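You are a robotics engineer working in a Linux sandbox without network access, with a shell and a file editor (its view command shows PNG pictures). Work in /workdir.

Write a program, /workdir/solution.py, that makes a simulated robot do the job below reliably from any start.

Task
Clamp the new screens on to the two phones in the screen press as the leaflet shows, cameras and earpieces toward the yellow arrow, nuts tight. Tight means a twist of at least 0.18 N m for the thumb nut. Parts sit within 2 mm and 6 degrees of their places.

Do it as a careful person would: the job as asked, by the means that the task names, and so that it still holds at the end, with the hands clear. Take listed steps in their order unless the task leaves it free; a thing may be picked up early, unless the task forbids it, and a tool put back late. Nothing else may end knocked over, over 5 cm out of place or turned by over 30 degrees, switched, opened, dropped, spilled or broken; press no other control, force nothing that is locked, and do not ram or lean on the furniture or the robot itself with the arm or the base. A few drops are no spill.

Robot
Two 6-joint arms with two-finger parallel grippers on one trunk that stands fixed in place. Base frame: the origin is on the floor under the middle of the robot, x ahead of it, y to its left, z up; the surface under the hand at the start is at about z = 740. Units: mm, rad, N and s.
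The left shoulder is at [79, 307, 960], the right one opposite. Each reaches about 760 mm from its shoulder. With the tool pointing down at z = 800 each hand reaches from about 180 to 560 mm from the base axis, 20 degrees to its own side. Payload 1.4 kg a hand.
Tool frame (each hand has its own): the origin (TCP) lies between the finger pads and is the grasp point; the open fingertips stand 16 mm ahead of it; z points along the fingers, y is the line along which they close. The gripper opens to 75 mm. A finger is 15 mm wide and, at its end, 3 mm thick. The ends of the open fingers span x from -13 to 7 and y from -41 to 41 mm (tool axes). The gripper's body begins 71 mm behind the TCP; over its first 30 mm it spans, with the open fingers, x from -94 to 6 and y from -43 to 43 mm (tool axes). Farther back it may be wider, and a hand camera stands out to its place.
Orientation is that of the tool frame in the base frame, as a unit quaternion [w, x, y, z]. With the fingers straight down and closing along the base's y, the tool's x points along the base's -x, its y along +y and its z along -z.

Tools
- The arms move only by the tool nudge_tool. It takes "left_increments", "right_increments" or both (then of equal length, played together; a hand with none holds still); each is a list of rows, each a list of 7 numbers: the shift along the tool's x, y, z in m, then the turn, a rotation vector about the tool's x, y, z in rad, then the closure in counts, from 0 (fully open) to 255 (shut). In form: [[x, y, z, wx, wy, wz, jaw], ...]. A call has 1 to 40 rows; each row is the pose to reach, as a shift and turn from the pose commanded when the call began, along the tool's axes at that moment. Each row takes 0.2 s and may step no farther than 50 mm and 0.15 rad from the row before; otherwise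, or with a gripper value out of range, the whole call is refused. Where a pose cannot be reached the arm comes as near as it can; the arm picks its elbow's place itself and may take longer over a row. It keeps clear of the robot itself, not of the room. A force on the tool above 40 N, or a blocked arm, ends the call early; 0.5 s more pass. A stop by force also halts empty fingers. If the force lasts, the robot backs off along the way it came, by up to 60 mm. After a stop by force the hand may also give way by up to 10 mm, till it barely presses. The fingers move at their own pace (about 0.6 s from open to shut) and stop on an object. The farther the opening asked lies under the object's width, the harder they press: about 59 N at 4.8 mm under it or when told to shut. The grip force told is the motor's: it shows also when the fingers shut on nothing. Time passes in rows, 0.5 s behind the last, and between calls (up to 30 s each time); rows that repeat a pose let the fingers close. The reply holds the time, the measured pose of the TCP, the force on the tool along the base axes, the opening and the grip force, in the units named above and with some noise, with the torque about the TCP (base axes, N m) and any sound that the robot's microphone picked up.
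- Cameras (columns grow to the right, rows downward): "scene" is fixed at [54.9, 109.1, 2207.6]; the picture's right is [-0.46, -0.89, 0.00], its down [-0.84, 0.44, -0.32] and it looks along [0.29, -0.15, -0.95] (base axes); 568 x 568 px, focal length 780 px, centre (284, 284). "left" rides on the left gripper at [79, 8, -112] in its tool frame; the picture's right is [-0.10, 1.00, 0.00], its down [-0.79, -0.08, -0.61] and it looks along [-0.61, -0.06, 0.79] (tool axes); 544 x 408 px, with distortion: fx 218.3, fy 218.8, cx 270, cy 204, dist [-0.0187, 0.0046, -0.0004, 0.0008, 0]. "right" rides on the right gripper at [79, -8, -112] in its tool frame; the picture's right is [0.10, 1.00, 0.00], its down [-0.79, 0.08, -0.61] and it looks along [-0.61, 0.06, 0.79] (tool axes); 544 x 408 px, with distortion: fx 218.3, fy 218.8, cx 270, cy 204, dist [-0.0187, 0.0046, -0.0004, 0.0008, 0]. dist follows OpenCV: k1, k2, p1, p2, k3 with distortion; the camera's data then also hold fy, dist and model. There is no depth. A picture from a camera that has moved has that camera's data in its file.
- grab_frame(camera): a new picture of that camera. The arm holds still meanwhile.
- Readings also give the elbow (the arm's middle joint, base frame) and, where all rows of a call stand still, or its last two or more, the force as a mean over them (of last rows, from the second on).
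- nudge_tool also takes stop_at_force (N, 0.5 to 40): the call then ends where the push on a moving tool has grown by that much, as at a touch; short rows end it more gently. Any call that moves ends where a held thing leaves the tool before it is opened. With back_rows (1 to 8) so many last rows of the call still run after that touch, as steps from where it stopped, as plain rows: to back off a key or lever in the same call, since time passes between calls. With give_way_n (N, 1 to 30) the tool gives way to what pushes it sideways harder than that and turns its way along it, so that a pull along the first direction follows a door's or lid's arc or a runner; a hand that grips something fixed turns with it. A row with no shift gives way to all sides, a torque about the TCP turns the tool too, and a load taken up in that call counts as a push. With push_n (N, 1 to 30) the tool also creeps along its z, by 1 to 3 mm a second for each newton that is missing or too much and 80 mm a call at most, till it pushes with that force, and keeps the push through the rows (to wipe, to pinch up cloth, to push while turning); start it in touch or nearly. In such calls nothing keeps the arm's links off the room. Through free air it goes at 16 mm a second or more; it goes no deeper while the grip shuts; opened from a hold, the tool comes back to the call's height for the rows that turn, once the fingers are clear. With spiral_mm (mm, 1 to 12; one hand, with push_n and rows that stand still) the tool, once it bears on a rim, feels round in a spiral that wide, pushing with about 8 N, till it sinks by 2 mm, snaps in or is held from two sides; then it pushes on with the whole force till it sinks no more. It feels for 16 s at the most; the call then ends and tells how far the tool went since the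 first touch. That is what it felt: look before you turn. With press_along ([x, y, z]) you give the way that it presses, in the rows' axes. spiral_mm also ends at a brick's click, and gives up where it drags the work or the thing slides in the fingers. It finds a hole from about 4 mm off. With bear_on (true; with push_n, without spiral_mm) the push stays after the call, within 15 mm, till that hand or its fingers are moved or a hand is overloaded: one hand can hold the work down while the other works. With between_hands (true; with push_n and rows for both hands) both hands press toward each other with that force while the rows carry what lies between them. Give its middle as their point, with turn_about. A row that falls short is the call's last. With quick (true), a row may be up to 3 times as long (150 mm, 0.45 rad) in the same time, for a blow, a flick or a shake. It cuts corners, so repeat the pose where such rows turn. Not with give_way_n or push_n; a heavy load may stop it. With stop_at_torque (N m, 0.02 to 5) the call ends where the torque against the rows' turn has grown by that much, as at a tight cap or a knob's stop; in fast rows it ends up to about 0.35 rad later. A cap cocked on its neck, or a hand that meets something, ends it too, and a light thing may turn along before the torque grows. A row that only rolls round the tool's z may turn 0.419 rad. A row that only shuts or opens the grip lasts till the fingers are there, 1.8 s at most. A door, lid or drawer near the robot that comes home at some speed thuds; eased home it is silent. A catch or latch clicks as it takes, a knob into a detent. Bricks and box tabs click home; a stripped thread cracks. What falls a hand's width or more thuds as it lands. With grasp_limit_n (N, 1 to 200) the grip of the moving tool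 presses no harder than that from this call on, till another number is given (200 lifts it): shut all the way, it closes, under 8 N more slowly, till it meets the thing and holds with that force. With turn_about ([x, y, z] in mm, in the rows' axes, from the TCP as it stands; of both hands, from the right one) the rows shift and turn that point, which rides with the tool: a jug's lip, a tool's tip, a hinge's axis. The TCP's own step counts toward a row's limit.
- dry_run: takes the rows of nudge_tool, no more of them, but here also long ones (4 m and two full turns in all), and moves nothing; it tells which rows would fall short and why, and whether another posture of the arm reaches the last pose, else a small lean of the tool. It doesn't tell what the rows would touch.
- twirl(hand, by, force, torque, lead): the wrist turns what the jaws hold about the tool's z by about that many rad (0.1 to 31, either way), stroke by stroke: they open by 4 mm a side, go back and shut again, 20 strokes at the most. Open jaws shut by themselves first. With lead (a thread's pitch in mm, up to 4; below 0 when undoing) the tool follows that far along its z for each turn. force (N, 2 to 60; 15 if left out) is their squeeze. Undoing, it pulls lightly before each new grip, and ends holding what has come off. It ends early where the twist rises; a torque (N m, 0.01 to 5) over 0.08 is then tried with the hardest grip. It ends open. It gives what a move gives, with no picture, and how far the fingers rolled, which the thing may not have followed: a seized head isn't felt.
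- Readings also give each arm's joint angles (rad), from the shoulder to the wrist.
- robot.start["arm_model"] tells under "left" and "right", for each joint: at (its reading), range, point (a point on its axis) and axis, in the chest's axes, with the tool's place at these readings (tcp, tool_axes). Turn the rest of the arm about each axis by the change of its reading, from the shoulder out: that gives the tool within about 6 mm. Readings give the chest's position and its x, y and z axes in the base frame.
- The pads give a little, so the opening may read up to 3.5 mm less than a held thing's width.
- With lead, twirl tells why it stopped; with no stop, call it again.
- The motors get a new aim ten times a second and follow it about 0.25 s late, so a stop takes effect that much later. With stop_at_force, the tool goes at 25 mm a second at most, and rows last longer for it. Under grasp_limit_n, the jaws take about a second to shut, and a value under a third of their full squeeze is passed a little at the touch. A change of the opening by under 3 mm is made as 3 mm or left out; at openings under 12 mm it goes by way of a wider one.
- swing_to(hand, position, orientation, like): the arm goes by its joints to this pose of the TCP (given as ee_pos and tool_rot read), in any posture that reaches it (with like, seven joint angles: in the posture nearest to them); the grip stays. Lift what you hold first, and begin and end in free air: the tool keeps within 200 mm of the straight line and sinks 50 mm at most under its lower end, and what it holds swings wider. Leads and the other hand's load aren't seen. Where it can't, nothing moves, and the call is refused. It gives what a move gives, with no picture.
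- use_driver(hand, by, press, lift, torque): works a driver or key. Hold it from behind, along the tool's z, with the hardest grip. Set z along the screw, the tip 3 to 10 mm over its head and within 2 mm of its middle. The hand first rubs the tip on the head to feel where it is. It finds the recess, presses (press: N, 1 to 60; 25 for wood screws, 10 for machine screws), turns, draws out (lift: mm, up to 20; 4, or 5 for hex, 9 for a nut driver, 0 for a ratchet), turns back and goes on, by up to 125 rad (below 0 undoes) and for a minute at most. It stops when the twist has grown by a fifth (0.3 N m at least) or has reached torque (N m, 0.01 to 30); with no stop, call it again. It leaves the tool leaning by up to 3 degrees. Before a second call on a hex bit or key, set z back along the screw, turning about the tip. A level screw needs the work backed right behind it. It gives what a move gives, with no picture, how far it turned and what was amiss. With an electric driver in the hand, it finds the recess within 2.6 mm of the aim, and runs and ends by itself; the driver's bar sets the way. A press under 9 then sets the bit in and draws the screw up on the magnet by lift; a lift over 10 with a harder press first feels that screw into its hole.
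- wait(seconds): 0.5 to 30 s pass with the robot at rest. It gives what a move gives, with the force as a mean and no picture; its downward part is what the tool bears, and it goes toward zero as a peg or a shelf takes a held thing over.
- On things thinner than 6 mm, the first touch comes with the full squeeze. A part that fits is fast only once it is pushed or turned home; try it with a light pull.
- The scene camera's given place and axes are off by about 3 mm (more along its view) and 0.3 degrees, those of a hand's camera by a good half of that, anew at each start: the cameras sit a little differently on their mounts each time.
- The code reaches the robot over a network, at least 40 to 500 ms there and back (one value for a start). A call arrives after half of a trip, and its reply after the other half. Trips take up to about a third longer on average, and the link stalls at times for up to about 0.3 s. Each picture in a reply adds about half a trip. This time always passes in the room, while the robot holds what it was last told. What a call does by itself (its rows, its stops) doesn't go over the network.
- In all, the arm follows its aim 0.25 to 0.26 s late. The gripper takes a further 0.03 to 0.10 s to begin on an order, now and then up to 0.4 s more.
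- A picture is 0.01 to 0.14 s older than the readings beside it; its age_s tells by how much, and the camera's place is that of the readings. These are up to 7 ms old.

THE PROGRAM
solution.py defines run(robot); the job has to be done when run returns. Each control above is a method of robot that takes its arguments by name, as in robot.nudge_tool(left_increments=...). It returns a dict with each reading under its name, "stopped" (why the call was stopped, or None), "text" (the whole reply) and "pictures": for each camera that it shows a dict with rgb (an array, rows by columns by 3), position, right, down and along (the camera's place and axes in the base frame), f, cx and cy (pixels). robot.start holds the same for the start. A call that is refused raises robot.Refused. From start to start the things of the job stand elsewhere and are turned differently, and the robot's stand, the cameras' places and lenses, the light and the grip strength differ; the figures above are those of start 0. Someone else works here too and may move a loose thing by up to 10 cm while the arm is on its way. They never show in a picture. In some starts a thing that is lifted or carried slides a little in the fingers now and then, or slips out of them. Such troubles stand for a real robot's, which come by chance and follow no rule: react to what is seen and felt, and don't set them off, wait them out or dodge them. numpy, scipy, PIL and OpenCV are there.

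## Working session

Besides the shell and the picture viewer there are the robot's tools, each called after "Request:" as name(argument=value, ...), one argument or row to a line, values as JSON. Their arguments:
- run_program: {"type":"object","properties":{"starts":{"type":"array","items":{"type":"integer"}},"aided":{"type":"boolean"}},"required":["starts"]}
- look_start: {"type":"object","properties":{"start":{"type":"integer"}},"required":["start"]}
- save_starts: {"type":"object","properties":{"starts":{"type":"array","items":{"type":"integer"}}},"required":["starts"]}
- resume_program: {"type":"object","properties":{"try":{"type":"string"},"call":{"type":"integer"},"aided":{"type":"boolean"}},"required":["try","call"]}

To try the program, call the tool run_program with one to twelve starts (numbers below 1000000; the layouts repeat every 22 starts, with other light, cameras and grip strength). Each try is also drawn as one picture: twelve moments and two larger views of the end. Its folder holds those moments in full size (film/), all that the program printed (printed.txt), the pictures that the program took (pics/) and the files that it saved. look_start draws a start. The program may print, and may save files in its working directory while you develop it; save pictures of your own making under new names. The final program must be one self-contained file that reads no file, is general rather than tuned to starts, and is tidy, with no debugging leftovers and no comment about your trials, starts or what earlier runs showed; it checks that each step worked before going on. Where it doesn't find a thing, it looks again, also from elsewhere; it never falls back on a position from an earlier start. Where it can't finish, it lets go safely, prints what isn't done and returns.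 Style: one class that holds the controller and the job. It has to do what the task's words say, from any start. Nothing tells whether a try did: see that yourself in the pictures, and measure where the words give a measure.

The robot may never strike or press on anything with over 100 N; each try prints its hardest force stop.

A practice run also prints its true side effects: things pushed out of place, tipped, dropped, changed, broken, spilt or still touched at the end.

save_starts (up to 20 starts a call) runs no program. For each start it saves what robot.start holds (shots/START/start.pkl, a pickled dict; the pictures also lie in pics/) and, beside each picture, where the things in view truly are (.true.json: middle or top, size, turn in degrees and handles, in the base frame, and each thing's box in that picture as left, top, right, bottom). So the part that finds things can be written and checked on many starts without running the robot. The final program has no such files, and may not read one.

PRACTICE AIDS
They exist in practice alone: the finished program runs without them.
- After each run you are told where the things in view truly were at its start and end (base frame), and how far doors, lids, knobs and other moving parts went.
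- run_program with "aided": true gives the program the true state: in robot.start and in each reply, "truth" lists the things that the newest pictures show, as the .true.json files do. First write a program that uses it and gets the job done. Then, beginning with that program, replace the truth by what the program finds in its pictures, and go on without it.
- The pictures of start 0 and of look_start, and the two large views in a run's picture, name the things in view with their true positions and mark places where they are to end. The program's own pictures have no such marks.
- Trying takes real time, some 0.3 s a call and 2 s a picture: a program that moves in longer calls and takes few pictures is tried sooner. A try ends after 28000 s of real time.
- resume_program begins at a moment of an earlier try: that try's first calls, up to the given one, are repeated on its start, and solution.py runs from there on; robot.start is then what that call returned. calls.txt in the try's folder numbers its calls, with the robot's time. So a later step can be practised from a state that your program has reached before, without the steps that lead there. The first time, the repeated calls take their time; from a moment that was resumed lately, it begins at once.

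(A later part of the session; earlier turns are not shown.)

```bash
cd /workdir && cat src/c_see.py && cat exp/srch.py
```

```text
    # Seeing.

    def take_view(self, arm):
        picture = self.robot.grab_frame(camera=arm.name)["pictures"][arm.name]
        camera = self.camera_pose(picture)
        if len(arm.mounts) < 30:
            arm.mounts.append(inv(self.read_pose(arm)) @ camera)
        self.note_joints(arm, inverse(arm.shoulder, camera @ inv(np.mean(arm.mounts, 0))))
        rgb = np.asarray(picture["rgb"], np.float32)
        if arm.gains is None:
            red, blue = rgb[..., 0] / (rgb[..., 1] + 1), rgb[..., 2] / (rgb[..., 1] + 1)
            wood = rgb[(red > 1.17) & (red < 1.75) & (blue > 0.4) & (blue < 0.8) & (rgb[..., 1] > 45)]
            arm.gains = WOOD / np.median(wood, 0) if len(wood) > 2000 else None
        if arm.gains is not None:
            rgb = rgb * arm.gains.astype(np.float32)
        smooth = cv2.GaussianBlur(rgb, (0, 0), 0.6)
        logs = np.log(smooth + 6)
        tints = np.dstack([logs[..., 0] - logs[..., 1], logs[..., 2] - logs[..., 1], np.log(smooth.mean(2) + 2) / 4])
        return SimpleNamespace(arm=arm, picture=picture, light=(rgb / 255) ** 2.2, tints=tints,
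                               free=self.free_pixels(arm, picture), fits={})

    def free_pixels(self, arm, picture):
        """Marks the pixels that neither the gripper nor the platform covers."""
        tool = inv(arm.camera.local)
        free = np.zeros(picture["rgb"].shape[:2], np.uint8)
        free[1:-1, 1:-1] = 1
        for side in (1, -1):
            finger = (FINGER + (0, self.opening(arm) / 2, 0)) * (1, side, 1)
            fill(free, hull(project(picture, apply(tool, finger))), 0)
        a, b = project(picture, apply(tool, RACK))
        a, b = 3 * a - 2 * b, 3 * b - 2 * a
        fill(free, np.array([a, b, b + (0, 999), a + (0, 999)]), 0)
        platform = apply(inv(self.pose(arm.camera)), PLATFORM_POINTS)
        platform = platform[platform[:, 2] > 15]
        if len(platform) > 2:
            fill(free, hull(project(picture, platform)), 0)
        return cv2.erode(free, np.ones((7, 7), np.uint8))

    def draw_labels(self, view):
        """Paints the known pieces from the lowest up; gives their numbers as a picture, and the pieces."""
        def level(entry):
            _, piece, pose = entry
            if is_upright(pose):
                return pose[2, 3] + piece.top
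            return pose[2, 3] + 15 + piece.corners.mean(0)[1:] @ inv(camera @ pose)[1:3, 3] / 1e4

        camera = inv(self.pose(view.arm.camera))
        poses = [(thing, self.pose(thing)) for thing in self.things if thing.found]
        order = sorted(((thing, piece, pose) for thing, pose in poses for piece in thing.pieces), key=level)
        labels = np.zeros(view.free.shape, np.uint8)
        for number, (_, piece, pose) in enumerate(order, 1):
            points = apply(camera @ pose, np.r_[piece.corners, piece.points, piece.points - (0, 0, piece.top - piece.bottom)])
            points = points[points[:, 2] > 15]
            if len(points) > 2:
                fill(labels, hull(project(view.picture, points)), number)
        return labels, order

    @staticmethod
    def trace(view, pose, points, along):
        """Pixels of edge points, and the outward direction at each."""
        pixels = project(view.picture, apply(pose, points))
        tangent = project(view.picture, apply(pose, points + 0.05 * along)) - pixels
        return pixels, tangent[:, ::-1] * (-1, 1) / (norm(tangent, axis=1, keepdims=True) + 1e-12)

    def visible_edges(self, view, thing, drawing):
        """The edge points of a thing that should show, and their share of its outline.
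        Where a thing rests on something, its lower edges are lost in shadow."""
        labels, order = drawing
        pose = self.relate(thing, view.arm.camera)[0]
        eye = inv(pose)[:3, 3]
        colours = np.array([""] + [piece.colour or "" for _, piece, _ in order])
        foreign = np.array([False] + [owner is not thing for owner, _, _ in order])
        thin, bulky = thing.kind == "screen", thing.kind == "nut" or not is_upright(self.pose(thing))
        gloss = 0.3 if thing.kind in ("screen", "bar", "nut") and thing.known else 0.1
        rows, shown = [], []
        for number, (owner, piece, _) in enumerate(order, 1):
            if owner is not thing or piece.colour is None:
                continue
            points, along = contours(piece, eye)
            rim, other_rim, line = np.minimum(np.arange(len(points)) // len(piece.points), 2) == [[0], [1], [2]]
            pixels, out = self.trace(view, pose, points, along)
            wall = np.resize(((pixels[other_rim] - pixels[rim]) * out[rim]).sum(1), len(points))
            steep = np.abs(eye[2] - points[:, 2]) / norm(eye - points, axis=1)
            inner, outer = (sample(labels, pixels + step * out, cv2.INTER_NEAREST) for step in (-1.5, 2))
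            free = (sample(view.free, pixels, cv2.INTER_NEAREST) > 0) & (apply(pose, points)[:, 2] > 25)
            shown += list((free & ~(foreign[inner] & (inner > number)))[rim])
            blends = (colours[outer] == piece.colour) & (outer != number) & (not piece.hole)
            crease = rim & (wall > 2.2)
            afloat = thin or bulky or (thing is view.arm.held and piece is thing.pieces[0])
            seen = crease | rim & (steep > 0.1) & ((wall <= 0) | (not thin))
            seen |= other_rim & afloat & (wall > (0 if thin else 2.2)) | line & bulky & (steep < 0.85)
            seen &= free & (inner <= number) & (outer <= number) & (crease | ~blends)
            noise = np.select([crease, rim], [2.5 if thin or thing is self.press else 1.2, 1 + 2 * np.maximum(wall - 0.2, 0)], 1.5)
            noise *= piece.noise
            trust = np.where(crease | other_rim & (not thin), 0.3, 1) / noise
            beyond = np.where(crease, 1, 0 if piece.hole else -1)
            sheen = gloss + (0.8 - gloss) * ((1 - steep) ** 2 * ~line)[:, None]
            bounds = np.tile(limits(piece.colour), (len(points), 1, 1))
            rows.append([values[seen] for values in (points, along, noise, trust, beyond, sheen, bounds)])
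        names = ("points", "along", "noise", "trust", "beyond", "sheen", "bounds")
        return SimpleNamespace(**{name: np.concatenate(values) for name, values in zip(names, zip(*rows))}), np.mean(shown)

    @staticmethod
    def edge_score(edges, light_in, light_out, like_in, like_out):
        """How well pairs of pixels on either side of a line suit each edge point; colours pale at low angles."""
        beyond = edges.beyond[:, None]
        outside = np.where(beyond > 0, 0.3 + 0.7 * like_out, np.where(beyond < 0, 1 - 0.55 * like_out, 0.8))
        return contrast(light_in, light_out) * (edges.sheen + (1 - edges.sheen) * like_in) * outside

    def best_shift(self, view, edges, pose, reach):
        """Slides the whole outline over the picture; gives the edge points where it suits best."""
        pixels, out = self.trace(view, pose, edges.points, edges.along)
        steps = np.arange(-(reach // 2), reach // 2 + 1) * 2.0
        shifts = np.stack(np.meshgrid(steps, steps), -1).reshape(-1, 2)
        few = slice(None, None, 1 + len(pixels) // 90)
        some = select(edges, few)
        sides = [(pixels + step * out)[few, None] + shifts for step in (-1.7, 1.7)]
        score = self.edge_score(some, *[sample(view.light, at) for at in sides],
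                                *[belongs(sample(view.tints, at), some.bounds[:, None]) for at in sides])
        score = np.where(sample(view.free, sides[0], cv2.INTER_NEAREST) > 0, score, 0.2)
        best = shifts[np.argmax(score.mean(0) * (1 - 0.1 * (norm(shifts, axis=1) / reach) ** 2))]
        return pixels + best, out, np.ones(len(pixels))

    def match_edges(self, view, edges, pose, reach):
        """Seeks each edge point's edge along its normal, to a fraction of a pixel."""
        pixels, out = self.trace(view, pose, edges.points, edges.along)
        steps = np.arange(-reach - 2, reach + 2.1, 0.5)
        line = pixels[:, None] + steps[:, None] * out[:, None]
        lines = [line + out[:, None, ::-1] * (aside, -aside) for aside in (-1.2, 0, 1.2)]
        light = sum(sample(view.light, line, cv2.INTER_CUBIC) for line in lines) / 3
        like = belongs(sum(sample(view.tints, line) for line in lines) / 3, edges.bounds[:, None])
        slope = norm(light[:, 4:] + light[:, 3:-1] - light[:, 1:-3] - light[:, :-4], axis=2)
        before, here, after = slope[:, 1:-3], slope[:, 2:-2], slope[:, 3:-1]
        score = self.edge_score(edges, light[:, 1:-7], light[:, 7:-1], like[:, 1:-7], like[:, 7:-1])
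        score *= (here >= before) & (here >= after) & (here >= slope[:, :-4]) & (here >= slope[:, 4:])
        at = np.arange(len(pixels)), np.argmax(score * np.exp(-0.7 * (steps[4:-4] / reach) ** 2), 1)
        bend = np.minimum(before[at] - 2 * here[at] + after[at], -1e-9)
        offset = steps[4:-4][at[1]] + np.clip(0.25 * (before[at] - after[at]) / bend, -0.3, 0.3)
        found = pixels + offset[:, None] * out
        return found, out, score[at] * sample(view.free, found, cv2.INTER_NEAREST)

    def fit(self, view, edges, start, prior):
        """Fits a pose to the edges. A seventh unknown lets all edges seem a little swollen."""
        def misses(pose, found, out):
            points = apply(pose, edges.points)
            ray = points[:, :2] / points[:, 2:]
            push = np.c_[out, -(out * ray).sum(1)] * view.picture["f"] / points[:, 2:] @ pose[:3, :3]
            return (((found - project(view.picture, points)) * out).sum(1),
                    np.c_[push, np.cross(edges.points, push), np.ones(len(push))])

        slopes = misses(start, *self.trace(view, start, edges.points, edges.along))[1][:, :6]
        doubt = np.sqrt(np.median(((slopes @ prior) * slopes).sum(1)))
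        stiffness = np.diag(np.full(7, 1 / 0.15**2))
        stiffness[:6, :6] = inv(prior)
        state = np.zeros(7)
        for reach in (None, 7, 4, 2.5, 1.5, 1.5) if doubt > 1.3 else (3, 2, 1.5, 1.5):
            pose = start @ unpack(state[:6])
            found, out, score = (self.match_edges(view, edges, pose, reach) if reach
                                 else self.best_shift(view, edges, pose, np.clip(2.5 * doubt, 6, 30)))
            good, scale = score > 0.15, (reach or 12) / 4 * edges.noise
            for _ in range(3):
                miss, slopes = misses(start @ unpack(state[:6]), found, out)
                miss -= state[6]
                weights = good / (scale**2 + miss**2) / (1 + len(miss) / 100)
                information = slopes.T @ (slopes * weights[:, None])
                pull = slopes.T @ (weights * miss) + information @ state
                state = solve(information + stiffness, pull)
        good &= np.abs(miss) < edges.noise * np.clip(start[2, 3] / 300, 0.75, 1)
        swell = information[:6, 6] / (information[6, 6] + stiffness[6, 6])
        return SimpleNamespace(information=information[:6, :6] - np.outer(swell, information[6, :6]),
                               pull=pull[:6] - swell * pull[6], step=state[:6],
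                               quality=np.average(good, weights=edges.trust),
                               clarity=np.average(good * score, weights=edges.trust))

    def measure(self, view, thing, drawing, slack):
        """Fits a thing where the map has it, and with more slack if that suits the picture better."""
        edges, share = self.visible_edges(view, thing, drawing)
        if len(edges.points) < 15 or share < 0.15:
            return None
        start, jacobian = self.relate(thing, view.arm.camera)
        tight = jacobian @ self.cov @ jacobian.T
        loose = tight + np.diag(np.square(slack))
        fit = self.fit(view, edges, start, tight + np.diag(np.square(slack / 6)))
        if fit.quality < 0.9 and slack.any():
            other = self.fit(view, edges, start, loose)
            fit = other if other.quality > fit.quality + 0.08 else fit
        gains = [fit.pull @ cov @ solve(np.eye(6) + fit.information @ cov, fit.pull) for cov in (loose, tight)]
        fit.share, fit.moved, fit.strain = share, gains[0] - gains[1] > 20, fit.step @ solve(loose, fit.step)
        return fit

    def regain(self, view, thing, fit, slack):
        """Tries a thing farther along its length and, in the fingers, tipped; leaves it where it shows most clearly."""
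        start = best = thing.local
        pitches = (0, -7, 7, -14, 14) if thing is view.arm.held else (0,)
        for shift, pitch in itertools.product((0, -3, 3, -6, 6, -12, 12, -18, 18), pitches):
            thing.local = start @ frame((shift, 0, 0), (0, pitch * DEG, 0))
            other = self.measure(view, thing, self.draw_labels(view), np.r_[3, slack[1:]])
            if other and other.quality > 0.7 and other.strain < 20 and other.share > 0.4 and other.clarity > fit.clarity + 0.03:
                fit, best, other.moved = other, thing.local, True
        thing.local = best
        return fit

    def track(self, view, first=()):
        """Refits the known things that are in view. If one seems to have moved, the arm's readings are doubted first."""
        cov, poses, errors = self.cov.copy(), [node.local for node in self.nodes], [arm.errors for arm in self.arms]
        self.refit(view, first)
        if any(fit.moved and self.nodes[number] is not view.arm.held for number, fit in view.fits.items()):
            self.cov, view.fits = cov, {}
            for node, local in zip(self.nodes, poses):
                node.local = local
            for arm, error in zip(self.arms, errors):
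                arm.errors = error
            self.loosen(view.arm.tool, 3 * self.ARM_ERROR)
            self.refit(view, first)

    def refit(self, view, first):
        """Fits the given things and the nearest others, and takes the fits into the map.
        The black screen hardly shows against the press, and the rim of its display can pass for its edge,
        as one face of a mould's thin walls can for the other."""
        arm, drawing = view.arm, self.draw_labels(view)
        eye = self.pose(arm.tool)[:3, 3]
        others = sorted((thing for thing in self.things if thing.found and thing not in first),
                        key=lambda thing: norm(self.pose(thing)[:3, 3] - eye) - thing.size[:2].sum())
        for thing in [*first, *others]:
            if len(view.fits) >= len(first) + 5:
                break
            slack = self.GRIP_SLACK if thing is arm.held else self.TABLE_SLACK
            if thing.tumbled or (thing is arm.held and thing.kind == "nut"):
                slack = self.FREE_SLACK
            fit = self.measure(view, thing, drawing, slack)
            if fit is None:
                continue
            doubtful, least = fit.quality < (0.86 if thing.kind == "mould" else 0.62), 0.55
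            if thing is self.black_screen:
                doubtful = thing.parent is self.table
                least = 0.7 if thing is arm.held else 0.55 if doubtful else 0.45
            if doubtful and thing in first and thing is not self.press and not thing.done:
                fit = self.regain(view, thing, fit, slack)
            if fit.quality < least or fit.strain > 45 or (fit.moved and fit.share < 0.4):
                continue
            view.fits[thing.number] = fit
            if fit.moved and thing.done and thing not in first:
                continue
            self.loosen(thing, slack if fit.moved and not thing.done else slack / 40)
            self.fuse(thing, arm.camera, fit.information, fit.pull)
            if fit.moved or norm(fit.step[:3]) > 1:
                drawing = self.draw_labels(view)

    def fit_fingers(self, view):
        """Measures where the camera sits on the hand from the outline of the open fingers."""
        arm, points, along = view.arm, [], []
        for side, (a, b, count) in itertools.product((1, -1), FINGER_LINES):
            a, b = (FINGER[[a, b]] + (0, self.opening(arm) / 2, 0)) * (1, side, 1)
            points += [a + (b - a) * share for share in np.linspace(0.1, 0.9, count)]
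            along += [side * (a - b) / norm(a - b)] * count
        ones = np.ones(len(points))
        edges = SimpleNamespace(points=np.array(points), along=np.array(along), noise=1.5 * ones, trust=ones,
                                beyond=-ones, sheen=0.1 * ones[:, None], bounds=limits("black") * ones[:, None, None])
        whole = SimpleNamespace(**{**vars(view), "free": np.ones_like(view.free)})
        start, jacobian = self.relate(arm.tool, arm.camera)
        fit = self.fit(whole, edges, start, jacobian @ self.cov @ jacobian.T + np.diag([1, 1, 1, 0, 0, 0]))
        if fit.quality > 0.6:
            self.fuse(arm.tool, arm.camera, fit.information, fit.pull)
            view.free = self.free_pixels(arm, view.picture)
        return fit

    def candidates(self, view, thing, rest):
        """Poses on the table at which the thing's colours, seen from above, suit the picture."""
        cell, half = 3.0, int(norm(thing.size[:2]) / 6) + 5
        ground = np.stack(np.meshgrid(np.arange(100, 820, cell), np.arange(-720, 600, cell), rest + thing.size[2]), -1)
        ground = ground[:, :, 0]
        points = apply(self.relate(self.table, view.arm.camera)[0], ground)
        pixels = project(view.picture, points)
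        seen = (sample(view.free, pixels, cv2.INTER_NEAREST) > 0) & (points[..., 2] > 25)
        seen &= norm(points, axis=2) < 560
        if not seen.any():
            return []
        window = np.ix_(seen.any(1), seen.any(0))
        ground, seen, tints = ground[window], seen[window], sample(view.tints, pixels[window])
        colours = sorted({piece.colour for piece in thing.pieces} - {None, "slate", "cream"})
        maps = [np.where(seen, belongs(tints, limits(colour)), 0.3).astype(np.float32) for colour in colours]
        yaws = np.arange(0, {"nut": 1, "press": 360, "phone": 360}.get(thing.kind, 180), 6) * DEG
        scores = np.zeros((len(yaws), *seen.shape), np.float32)
        for score, yaw in zip(scores, yaws):
            plan = np.zeros((2 * half + 1,) * 2, np.uint8)
            for piece in thing.pieces:
                if piece.colour in colours:
                    fill(plan, piece.outline @ spin(yaw)[:2, :2].T / cell + half, colours.index(piece.colour) + 1)
            areas = [(plan == number + 1).astype(np.float32) for number in range(len(colours))]
            rings = [cv2.dilate(area, np.ones((5, 5))) - area for area in areas]
            suits = [cv2.filter2D(like, -1, area / max(area.sum(), 1) - ring / max(ring.sum(), 1))
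                     for area, ring, like in zip(areas, rings, maps)]
            weights = np.sqrt([area.sum() for area in areas])
            score += np.minimum(np.average(suits, 0, weights), suits[weights.argmax()] + 0.05)
        best, poses = scores.max(0) * (np.abs(ground[..., :2]) > PLATFORM[1, :2] + 12).any(2), []
        while len(poses) < 6 and best.max() > 0.35:
            at = np.unravel_index(best.argmax(), best.shape)
            poses.append(frame((*ground[at][:2], rest), (0, 0, yaws[scores[:, at[0], at[1]].argmax()])))
            best[norm(ground - ground[at], axis=2) < 0.8 * thing.size[1]] = 0
        return poses + [pose @ spin(np.pi) for pose in poses if thing.name == "white screen"]

    def owner(self, view, drawing, point):
        """The known thing that the picture shows at this point over the table, if any."""
        labels, order = drawing
        pixel = project(view.picture, apply(self.relate(self.table, view.arm.camera)[0], [point]))
        number = sample(labels, pixel, cv2.INTER_NEAREST)[0]
        return order[number - 1][0] if number else None

    def rolled_candidates(self, view, thing, rest):
        """The same for a thing that leans, or lies on its side or its back. Only a nut rolls far."""
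        for roll, count in self.TUMBLES.get(thing.kind, ()):
            attitude = frame(turn=(roll * DEG, 0, 0)) @ frame(-thing.middle)
            middle = rest - apply(attitude, thing.corners)[:, 2].min()
            for pose in self.candidates(view, thing, middle - thing.size[2]):
                for number in range(count) if thing.kind == "nut" or norm((pose - thing.last)[:2, 3]) < 110 else ():
                    yield raised(pose, thing.size[2]) @ spin(2 * np.pi * number / count) @ attitude

    def guesses(self, view, thing):
        """Sets of poses at which to try a thing, each pose with its spread, the likeliest set first.
        One that was lost may have stayed, been moved, or fallen over or on top of others."""
        def possible(pose):
            owner = self.owner(view, drawing, apply(pose, thing.size * (0, 0, 1)))
            return owner is None or (thing.last is not None and owner.kind != thing.kind)

        drawing, tilt = self.draw_labels(view), 2 if thing.kind == "nut" else 7
        if thing.last is None:
            yield [(pose, spread(6, 6, 0.3, 0.2, 0.2, 4)) for pose in self.candidates(view, thing, thing.rest) if possible(pose)]
            return
        if possible(thing.last) and thing.kind not in self.TUMBLES:
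            yield [(thing.last, spread(2, 2, 1, 1, 1, 2))]
        low, high = (0, RISER), (24, 36, 48, 60)
        for rests in [low + high] if thing.kind in self.TUMBLES else [low, high]:
            guesses = [(thing.last, spread(2, 2, 1, tilt, tilt, 2))]
            for rest in rests:
                poses = [(pose, spread(6, 6, 5, tilt, tilt, 4)) for pose in self.candidates(view, thing, rest)]
                poses += [(pose, spread(6, 6, 6, 10, 10, 4)) for pose in self.rolled_candidates(view, thing, rest)]
                guesses += [guess for guess in poses if rest in low or not self.fits_at(thing, self.pose(self.table) @ guess[0])]
            yield [guess for guess in guesses if possible(guess[0])]

    def coverage(self, view, thing):
        """The share of a thing's pixels that have its colour."""
        labels, order = self.draw_labels(view)
        own = np.array([False] + [owner is thing for owner, _, _ in order])[labels] & (view.free > 0)
        return belongs(view.tints[own], limits(thing.pieces[0].colour)).sum() / (own.sum() + 1)

    def search(self, view, thing):
        """Seeks a thing anywhere in a view, and puts it on the map if its outline fits."""
        def suppose(pose, sigmas):
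            thing.parent, thing.local, thing.found = self.table, pose, True
            self.loosen(thing, sigmas, keep=0)

        least = {"bar": 0.85, "nut": 0.76}.get(thing.kind, 0.66)
        for guesses in self.guesses(view, thing):
            trials = []
            for guess in guesses:
                suppose(*guess)
                fit = self.measure(view, thing, self.draw_labels(view), np.zeros(6))
                if fit and fit.share > 0.5 and fit.quality > (least if fit.share > 0.72 else 0.9) and fit.strain < 30:
                    thing.local = thing.local @ unpack(fit.step)
                    fit.tumbled = thing.kind in self.TUMBLES and thing.local[2, 2] < np.cos(22 * DEG)
                    if not fit.tumbled or (fit.quality > 0.8 and self.coverage(view, thing) > 0.72):
                        trials.append((fit.quality - fit.strain / 200 - 0.06 * fit.tumbled, fit, guess))
                self.debug("candidate", thing, guess[0], fit)
            thing.found = False
            if trials:
                _, fit, guess = max(trials, key=lambda trial: trial[0])
                suppose(*guess)
                self.loosen(thing, spread(150, 150, 0, 0, 0, 40) * is_upright(thing.local))
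                self.fuse(thing, view.arm.camera, fit.information, fit.pull)
                view.fits[thing.number], thing.known, thing.tumbled = fit, True, fit.tumbled
                return

    def debug(self, *a):
        pass

"""srch.py RUN call...: rerun the search at these calls with the current code"""
from dv import *
import io,contextlib,time
run=sys.argv[1]; want=list(map(int,sys.argv[2:])); o=load(folder(run)+'/solution.py'); o.checkpoint=lambda j:None; rb=Play(run,max(want)); S=[]
class J(o.Dev):
    def search(s,view,t):
        if len(rb.log) in want: S.append((len(rb.log),pickle.dumps({k:v for k,v in vars(s).items() if k not in('robot','view')}),view.arm.name,t.number,rb.all[len(rb.log)-1][2]))
        super().search(view,t)
try:
    with contextlib.redirect_stdout(io.StringIO()): o.script(o.restore(J,rb) if o.STATE else J(rb))
except End: pass
ims=[]
for k,st,an,n,pic in S:
    job=m.Dev.__new__(m.Dev); vars(job).update(pickle.loads(st)); m.upgrade(job); job.robot=m.SimpleNamespace(log=[],grab_frame=lambda **k:decode(pic)); job.note_joints=lambda *a:None
    view=job.take_view([a for a in job.arms if a.name==an][0]); t=job.nodes[n]; C=[]; job.debug=lambda w,t,p,f: f and C.append((round(f.quality,2),round(f.clarity,2),round(f.share,2),round(f.strain),int(np.arccos((p@m.unpack(f.step))[2,2])/D)))
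    t0=time.time(); job.search(view,t); b={}
    for c in sorted(C): b[round(c[4]/45)]="%.2f,%.2f,%.1f,%d,%d"%c
    print(k,t.name,t.found and (m.apply(t.local,t.middle).round().tolist(),t.local[:3,2].round(1).tolist()),len(C),f'{time.time()-t0:.0f}s',*sorted(b.values())[::-1])
    if t.found:
        im=overlay(m,job,view,3); x,y=(m.project(view.picture,job.relate(t,view.arm.camera)[0][:3,3])*3).astype(int); r=110 if t.kind=='nut' else 300
        ims.append(cv2.resize(np.pad(im,((r,r),(r,r),(0,0)))[y:y+2*r,x:x+2*r],(440,440) if r<200 else (600,600),interpolation=0))
        if t.tumbled:
            t0=time.time()
            try: p,pl=job.plan_tipping(t); print('    ',p.arm.name,round(p.lean/D),round(p.cost),pl[:3,3],pl[:3,2],(pl@p.grip)[:3,2],f'{time.time()-t0:.0f}s')
            except LookupError as e: print('    ',e)
if ims: sheet([cv2.resize(i,(500,500),interpolation=0) for i in ims[:6]])
```

```bash
cd /workdir && cat src/d_move.py && cat src/f_nut.py
```

```text
    # Moving. A step that goes wrong raises RuntimeError, and the part is tried again.

    @staticmethod
    def posture(arm, pose):
        """The true joint angles for a pose of the tool."""
        return inverse(ORIGIN, inv(arm.foot.local) @ pose)

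    def aim(self, arm, pose):
        """The joint readings at which the tool truly has this pose."""
        joints = true = self.posture(arm, pose @ inv(arm.tool.local))
        for _ in range(2):
            joints = true - self.error_terms(arm, joints) @ arm.errors
        return joints

    def leeway(self, arm, pose):
        """How far the joints stay from their limits at this pose; below zero it is out of reach."""
        true = self.posture(arm, pose)
        if true[2] - STRAIGHT < 0.3:
            return -1.0
        joints = true - self.error_terms(arm, true) @ arm.errors
        return min(true[2] - STRAIGHT - 0.3, (joints - self.JOINT_LOW).min(), (self.JOINT_HIGH - joints).min())

    def within_reach(self, arm, pose):
        """The pose with the fingers tipped outward just as far as the arm needs."""
        swing = self.posture(arm, pose)[0]
        outward = frame(turn=np.array([np.sin(swing), -np.cos(swing), 0]) * DEG)
        tipped = pose
        for _ in range(30):
            if self.leeway(arm, tipped) >= 0:
                return tipped
            tipped = frame(pose[:3, 3]) @ outward @ frame(-pose[:3, 3]) @ tipped
        return pose

    def anchor(self, arm):
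        """Makes the commanded pose known, since all other moves are relative to it."""
        pose = forward(arm.shoulder, np.clip(arm.joints + arm.sag, self.JOINT_LOW, self.JOINT_HIGH))[0]
        x, y, z, w = Rotation.from_matrix(pose[:3, :3]).as_quat()
        self.reply = self.robot.swing_to(hand=arm.name, position=pose[:3, 3].tolist(), orientation=[w, x, y, z])
        arm.command, arm.anchored = pose, True
        self.note_joints(arm, inverse(arm.shoulder, self.read_pose(arm)))

    def send(self, arm, poses, **options):
        """Commands the tool through these poses, one a row."""
        for first in range(0, len(poses), 40):
            batch = poses[first:first + 40]
            steps = [pack(inv(arm.command) @ pose) / (1000, 1000, 1000, 1, 1, 1) for pose in batch]
            rows = [[*step.tolist(), arm.jaw] for step in steps]
            self.reply = self.robot.nudge_tool(**{f"{arm.name}_increments": rows}, **options)
            self.note_joints(arm, inverse(arm.shoulder, self.read_pose(arm)))
            arm.command = batch[-1]
            if self.reply["stopped"] or "out of reach" in self.reply["text"]:
                for each in self.arms:
                    each.command, each.anchored = forward(each.shoulder, each.joints + each.sag)[0], False
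                if "stop_at_torque" in options and "torque" in (self.reply["stopped"] or ""):
                    return
                self.berth += 2 * ("robot's body" in self.reply["text"])
                raise RuntimeError(self.reply["stopped"] or f"the {arm.name} arm fell short")

    def lever(self, arm, joints):
        """How each joint moves the tool's origin and turns the tool, along the base axes."""
        pose, motions = forward(arm.shoulder, joints)
        return adjoint(frame(-pose[:3, 3])) @ motions

    def drive(self, arm, path, pushes=(0, 0, 0), **options):
        """Runs through joint readings, leading each joint by its friction and by what it takes
        for the tool to exert the pushes (one force, or one a row)."""
        commands = [inverse(arm.shoulder, arm.command)]
        way = np.clip((commands[0] - arm.joints - arm.sag) / self.FRICTION, -1, 1)
        goals = np.array(path) + arm.sag + np.array(pushes) @ self.lever(arm, path[-1])[:3] / self.STIFFNESS
        for goal, step in zip(goals, np.diff([arm.joints, *path], axis=0)):
            way = np.clip(way + step / 0.002, -1, 1)
            commands.append(goal + way * self.FRICTION)
        poses = []
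        for before, after in zip(commands, commands[1:]):
            step = pack(inv(forward(arm.shoulder, before)[0]) @ forward(arm.shoulder, after)[0])
            count = int(max(norm(step[:3]) / 47, norm(step[3:]) / 0.14)) + 1
            poses += [forward(arm.shoulder, joints)[0] for joints in np.linspace(before, after, count + 1)[1:]]
        self.send(arm, poses + poses[-1:], **options)
        if arm.held is not None and not self.grips(arm, arm.held):
            raise RuntimeError(f"the {arm.held.name} slipped out")

    def glide(self, arm, pose, pitch=10.0, pushes=(0, 0, 0)):
        """Takes the tool along a straight line, by about pitch mm a row."""
        start = self.pose(arm.tool)
        step = pack(inv(start) @ pose)
        shares = eased(max(norm(step[:3]) / pitch, norm(step[3:]) / 0.06) + 1)
        self.drive(arm, [self.aim(arm, blend(start, pose, share)) for share in shares], pushes)

    def land(self, arm, pose, straight=0.0):
        """Comes down on a pose slowly, and always from the same side, so that friction and play act alike.
        The last stretch, and straight mm more, is vertical."""
        height = self.pose(arm.tool)[2, 3] - pose[2, 3] - straight
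        heights = [*np.arange(height - 6, 14, -8), 11, *np.linspace(11, -straight, 9 + int(straight / 1.4))]
        if straight and height < 2:
            heights.insert(0, 3)
        path = [self.aim(arm, raised(pose, straight + height)) + self.SIDESTEP * np.clip(height / 7 - 0.55, 0, 1)
                for height in heights]
        self.drive(arm, path)
        arm.sag = np.clip(arm.sag + 0.35 * np.clip(path[-1] - arm.joints, -0.015, 0.015), -0.02, 0.02)

    @staticmethod
    def finger_points(opening):
        finger = FINGER_POINTS + (0, opening / 2, 0)
        return np.r_[finger, finger * (1, -1, 1)]

    def headroom(self, arm, pose):
        """How far the hand may sink from this pose on a way across. A load is carried low, so that it can't fall far."""
        points = apply(pose, np.vstack([self.finger_points(self.opening(arm)), BODY_POINTS]))
        if arm.held is None:
            return apply(inv(self.pose(self.table)), points)[:, 2].min() - self.CRUISE
        half = arm.held.size * (0.5, 0.5, 0)
        points = np.r_[points, apply(pose @ arm.held.local, np.r_[lattice(-half, half, 12), arm.held.corners])]
        room = apply(inv(self.pose(self.table)), points)[:, 2].min() - RISER
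        for other in self.things:
            local = apply(inv(self.pose(other)), points)
            for piece in other.pieces if other.found and other is not arm.held else ():
                near = box_distance(local[:, :2], piece.outline.min(0), piece.outline.max(0)) < 12
                room = min(room, np.min(local[near, 2] - piece.top, initial=room))
        return room - 12

    def lifted(self, arm, pose):
        """A pose over this one at which the hand and its load clear everything on the table."""
        for _ in range(2):
            pose = self.within_reach(arm, raised(pose, max(-self.headroom(arm, pose), 0)))
        return pose

    def climb(self, arm, pose):
        """Poses that lead straight up from this one to that height."""
        height = self.lifted(arm, pose)[2, 3] - pose[2, 3]
        return [self.within_reach(arm, raised(pose, height * share)) for share in [0, *eased(height / 11 + 0.5)]]

    def follow(self, arm, poses):
        self.drive(arm, np.clip([self.aim(arm, pose) for pose in poses], self.JOINT_LOW - 0.03, self.JOINT_HIGH + 0.03))

    def rise(self, arm):
        self.follow(arm, self.climb(arm, self.pose(arm.tool)))

    def travel(self, arm, pose):
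        """Goes up, across and down to a pose."""
        if not arm.anchored:
            self.rise(arm)
            self.anchor(arm)
        up, down = self.climb(arm, self.pose(arm.tool)), self.climb(arm, pose)[::-1]
        first, last = self.posture(arm, up[-1]), self.posture(arm, down[0])
        shares = eased(np.abs(last - first).max() / (0.07 if arm.held is None else 0.035) + 1)
        across = [up[-1]] + [self.lifted(arm, arm.foot.local @ forward(ORIGIN, first + share * (last - first))[0])
                             for share in shares]
        places = np.array([pose[:3, 3] for pose in across])
        ramp = (places[:, 2] - np.maximum(norm(places[:, None, :2] - places[:, :2], axis=2) - 8, 0)).max(1)
        across = [self.within_reach(arm, raised(pose, height - pose[2, 3])) for pose, height in zip(across, ramp)]
        self.follow(arm, up[1:] + across + down)

    def park(self, arm):
        if not arm.parked:
            y = max(420 * arm.side, self.wall + 100)
            self.travel(arm, hand_pose((250, y, 960), (y - arm.shoulder[1]) / 240))
            arm.parked = True

    def use(self, arm):
        """Gets the other arm out of this one's way."""
        for other in self.arms:
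            if other is not arm:
                self.park(other)
        arm.parked = False

    def set_jaws(self, arm, opening, **options):
        arm.jaw = int(round(255 * (1 - min(opening, 75) / 75)))
        self.send(arm, [arm.command] * 2, **options)

    def grips(self, arm, thing):
        return (4 if thing.tumbled else thing.size[1] - 5) < self.opening(arm) < thing.size[1] + 2

    def look(self, arm, *things):
        view = self.take_view(arm)
        self.track(view, things)
        return view

    def servo(self, arm, node, goal, tolerance, observe, straight=0.0, give=0.0):
        """Lands and looks, again and again, till a frame on the hand is at goal().
        In the end twice the tolerance will do, and give times more where something may be in the way."""
        sag = arm.sag
        for number in range(18):
            self.land(arm, goal() @ self.relate(arm.tool, node)[0], straight)
            observe()
            error = pack(inv(goal()) @ self.pose(node))
            self.trace_servo(node, error, tolerance)
            late, miss = max(number - 5, 0) / 12, np.abs(error / tolerance).max()
            if miss < 1 + late + give * late**3:
                arm.sag = arm.sag if miss < 2 else sag
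                return
        arm.sag = sag
        raise RuntimeError(f"the {arm.name} hand did not settle")

    def trace_servo(self, *a):
        pass

    # Running the nuts down.

    def nut_grip(self, nut, yaw, lean):
        """The tool's pose around a nut on its post."""
        return self.pose(self.press) @ frame(nut.local[:3, 3] + (0, 0, 1)) @ self.grip_pose(nut, yaw, lean)

    def plan_strokes(self, nut):
        """The arm and lean that turn a nut farthest in one stroke, and the yaws at which that begins and ends."""
        best = SimpleNamespace(merit=-np.inf)
        for arm, lean in itertools.product(self.arms, np.arange(0, 46, 5) * DEG):
            away = self.pose(nut)[:3, 3] - arm.shoulder
            yaws = np.arctan2(away[1], away[0]) - heading(self.pose(self.press)) + np.arange(105, -106, -5) * DEG
            costs = [self.stance_cost(arm, nut, self.pose(nut), inv(self.pose(nut)) @ self.nut_grip(nut, yaw, lean), 10)
                     for yaw in yaws]
            for usable, run in itertools.groupby(zip(costs, yaws), lambda pair: pair[0] < 7):
                run = [yaw for _, yaw in run]
                merit = run[0] - run[-1] - 2.5 * lean
                if usable and len(run) > 8 and merit > best.merit:
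                    best = SimpleNamespace(merit=merit, arm=arm, lean=lean, first=run[0], last=run[-1])
        if best.merit == -np.inf:
            raise RuntimeError("neither arm can turn the nut")
        return best

    def swivel(self, nut, plan, yaw, pitch=0.13, **options):
        """Turns the hand about a nut's post to this yaw, and gives the angle by which it went clockwise."""
        def present():
            across = self.relate(plan.arm.tool, self.press)[0][:2, 1]
            middle = (plan.first + plan.last) / 2
            return middle + np.angle(complex(across[1], -across[0]) * np.exp(-1j * middle))

        before = present()
        yaws = np.linspace(before, yaw, int(abs(yaw - before) / pitch) + 2)[1:]
        self.drive(plan.arm, [self.aim(plan.arm, self.nut_grip(nut, each, plan.lean)) for each in yaws], **options)
        return before - present()

    def nip_up(self, nut, plan, yaw):
        """Goes on from this yaw in small steps, and tells whether the nut comes to hold the full twist at rest."""
        twists = [0.0]
        for yaw in np.arange(yaw - 0.06, plan.last, -0.06):
            self.swivel(nut, plan, yaw, 0.04)
            twists.append(self.reply[f"{plan.arm.name}_moment"][2])
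            self.debug("twist", twists[-1], self.opening(plan.arm), self.reply[f"{plan.arm.name}_grasp_force"])
            if twists[-1] > self.NUT_TORQUE and sum(twists[-2:]) > 1.7 * self.NUT_TORQUE:
                return True
        return False

    def run_down(self, nut, gap=None):
        """Turns a nut stroke by stroke till it is this far over its bar or, with no gap given, till it is tight."""
        def start():
            return self.nut_grip(nut, plan.first, plan.lean)

        def observe():
            if not self.sees_press(self.look(arm, self.press, nut)):
                raise RuntimeError("the press is not where it was")

        if nut.tight:
            return
        plan = self.plan_strokes(nut)
        arm, tolerance = plan.arm, spread(3, 4, 2.5, 3, 3, 6)
        self.use(arm)
        arm.jaw = 85
        self.travel(arm, raised(start(), 25))
        for _ in range(int(75 / (plan.first - plan.last))):
            observe()
            self.debug("nut", nut.local[:3, 3] - (0, 0, BAR_TOP), "off", pack(inv(start()) @ self.pose(arm.tool))[:3])
            if np.abs(pack(inv(start()) @ self.pose(arm.tool)) / tolerance).max() > 1:
                self.servo(arm, arm.tool, start, tolerance, observe)
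            to_go = (nut.local[2, 3] - BAR_TOP - (-9 if gap is None else gap)) * 2 * np.pi / PITCH
            if to_go < 1:
                return
            self.set_jaws(arm, 0, grasp_limit_n=self.NUT_SQUEEZE)
            if not self.grips(arm, nut):
                raise RuntimeError("the fingers missed the nut")
            turned = self.swivel(nut, plan, max(plan.last, plan.first - to_go), stop_at_torque=0.2)
            nut.local[2, 3] = max(nut.local[2, 3] - turned * PITCH / (2 * np.pi), BAR_TOP)
            self.loosen(nut, spread(0.02, 0.02, 0.12, 0.1, 0.1, 0))
            self.debug("stroke", round(turned, 2), self.reply[f"{arm.name}_moment"][2], self.reply["stopped"])
            nut.tight = self.reply["stopped"] and nut.local[2, 3] < BAR_TOP + 1.5 and self.nip_up(nut, plan, plan.first - turned)
            self.set_jaws(arm, 50)
            if nut.tight:
                return
            self.swivel(nut, plan, plan.first)
        raise RuntimeError("the nut does not come tight")

    # The job.

    def sees_press(self, view):
        return any(number == self.press.number or self.nodes[number].parent is self.press for number in view.fits)

    def is_seated(self, thing, seat):
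        """Whether a part sits in its place; if so, the map is told that it rests there."""
        if not thing.found:
            return False
        yaw = heading(self.relate(thing, self.press)[0])
        seat = seat @ spin({"nut": yaw, "phone": 0, "screen": 0}.get(thing.kind, np.pi * round(yaw / np.pi)))
        miss = self.misfit(thing, seat)
        on_posts = thing.kind in ("mould", "bar", "nut")
        highest = miss[2] + np.abs(miss[[4, 3]]) @ thing.size[:2] / 2
        if abs(miss[5]) > 5 * DEG or (np.r_[norm(miss[:2]), abs(miss[2]), highest] > np.r_[2, 1.3, 2.5] + on_posts).any():
            return False
        self.attach(thing, self.press)
        play = 0.3 if on_posts else 99
        self.settle(thing, seat, spread(play, play, 0.2, 0.15, 0.15, play))
        return True

    def free_hands(self):
        """After a mishap: lays back what a hand still holds, and brings the open hands up."""
        for thing in self.things:
            if thing.tumbled and thing.found and thing.parent is self.table:
                self.lose(thing)
        for arm in self.arms:
            thing = arm.held
            if thing is not None and self.grips(arm, thing):
                self.set_down(arm, thing.home)
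            elif thing is not None:
                self.lose(thing)
                arm.held = None
            elif arm.jaw == 255:
                self.set_jaws(arm, self.opening(arm) + 14)
            if not arm.parked:
                self.rise(arm)

    def persist(self, step, tries):
        """Repeats a step till it tells that it has worked."""
        mishap = None
        for _ in range(tries):
            try:
                if mishap:
                    self.free_hands()
                mishap = None
                if step() is not False:
                    return
            except (RuntimeError, self.robot.Refused) as error:
                mishap = error
                print(f"Trying again: {error}.")
                self.debug("TROUBLE", error)
        raise RuntimeError(mishap or "a part does not stay in its place")

    @staticmethod
    def lift_over(thing, seat):
        return POST_TOP + 8 - seat[2, 3] if thing.kind in ("mould", "bar", "nut") else 20

    def advance(self, thing, seat):
        """Takes a part to its seat, or else to a better place on the way; tells whether it sits there."""
        if not thing.found and not self.survey([thing], near=apply(self.pose(self.table), thing.last[:3, 3])):
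            raise LookupError(f"the {thing.name} is nowhere to be seen")
        if self.is_seated(thing, seat):
            return True
        start, goal, lift = self.pose(thing), self.pose(self.press) @ seat, self.lift_over(thing, seat)
        if thing.tumbled:
            plan, relay = None, self.plan_tipping(thing)
        else:
            plan = self.plan(thing, start, goal, lift)
            unsure = thing is self.black_screen and self.relate(thing, self.table)[0][2, 3] > PLATE_TOP
            cost = plan.cost if plan and not unsure else np.inf
            relay = cost > 50 and self.plan(thing, start, start, rough=True) and self.plan_relay(thing, goal, lift, cost - 12)
        if relay:
            self.pick(thing, relay[0])
            self.set_down(relay[0].arm, relay[1])
        elif plan:
            self.pick(thing, plan)
            self.insert(plan.arm, thing, seat @ plan.turn)
        else:
            self.drag(thing, self.plan_drag(thing))
        return self.is_seated(thing, seat)

    def install(self, things, seats):
        """Seats a set of parts, the easiest first; parts that are alike go wherever they go best."""
        costs = np.zeros((len(things), len(seats)))
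        for (i, thing), (j, seat) in itertools.product(enumerate(things), enumerate(seats)):
            plan = self.plan(thing, self.pose(thing), self.pose(self.press) @ seat, self.lift_over(thing, seat))
            way = norm(self.misfit(thing, seat)[:2])
            costs[i, j] = np.inf if thing.name != things[j].name else (plan.cost if plan else 150) + way / 20
        for i, j in sorted(zip(*linear_sum_assignment(costs)), key=lambda pair: costs[pair]):
            self.persist(partial(self.advance, things[i], seats[j]), 12)
            things[i].done = True

    def assemble(self):
        self.persist(partial(self.survey, self.things), 2)
        height = PLATE_TOP
        for pair in (self.moulds, self.phones, self.screens, self.pads, self.bars):
            self.install(pair, [frame((0, y, height)) for y in (BAY_Y, -BAY_Y)])
            height += pair[0].size[2]
        self.install(self.nuts, [frame((x, y, THREAD_TOP)) for x in (POST_X, -POST_X) for y in (BAY_Y, -BAY_Y)])
        self.clamp()

    def clamp(self):
        """A bar would tip under a single nut, so one waits just over it while the other is tightened."""
        for side in (1, -1):
            near, far = sorted((nut for nut in self.nuts if nut.local[1, 3] * side > 0), key=lambda nut: nut.local[0, 3])
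            for nut, gap in ((near, 0.6), (far, None), (near, None)):
                self.persist(partial(self.run_down, nut, gap), 4)

    def run(self):
        try:
            self.assemble()
            print("Both screens are clamped on, and all four nuts are tight.")
        except (RuntimeError, LookupError) as error:
            print(f"Giving up: {error}.")
            print("Not in place:", ", ".join(thing.name for thing in self.things[1:] if not thing.done) or "nothing")
            print("Nuts that are not tight:", sum(not nut.tight for nut in self.nuts))
        for step in (self.free_hands, *[partial(self.park, arm) for arm in self.arms]):
            try:
                step()
            except (RuntimeError, self.robot.Refused) as error:
                print(f"While clearing the hands: {error}.")
```

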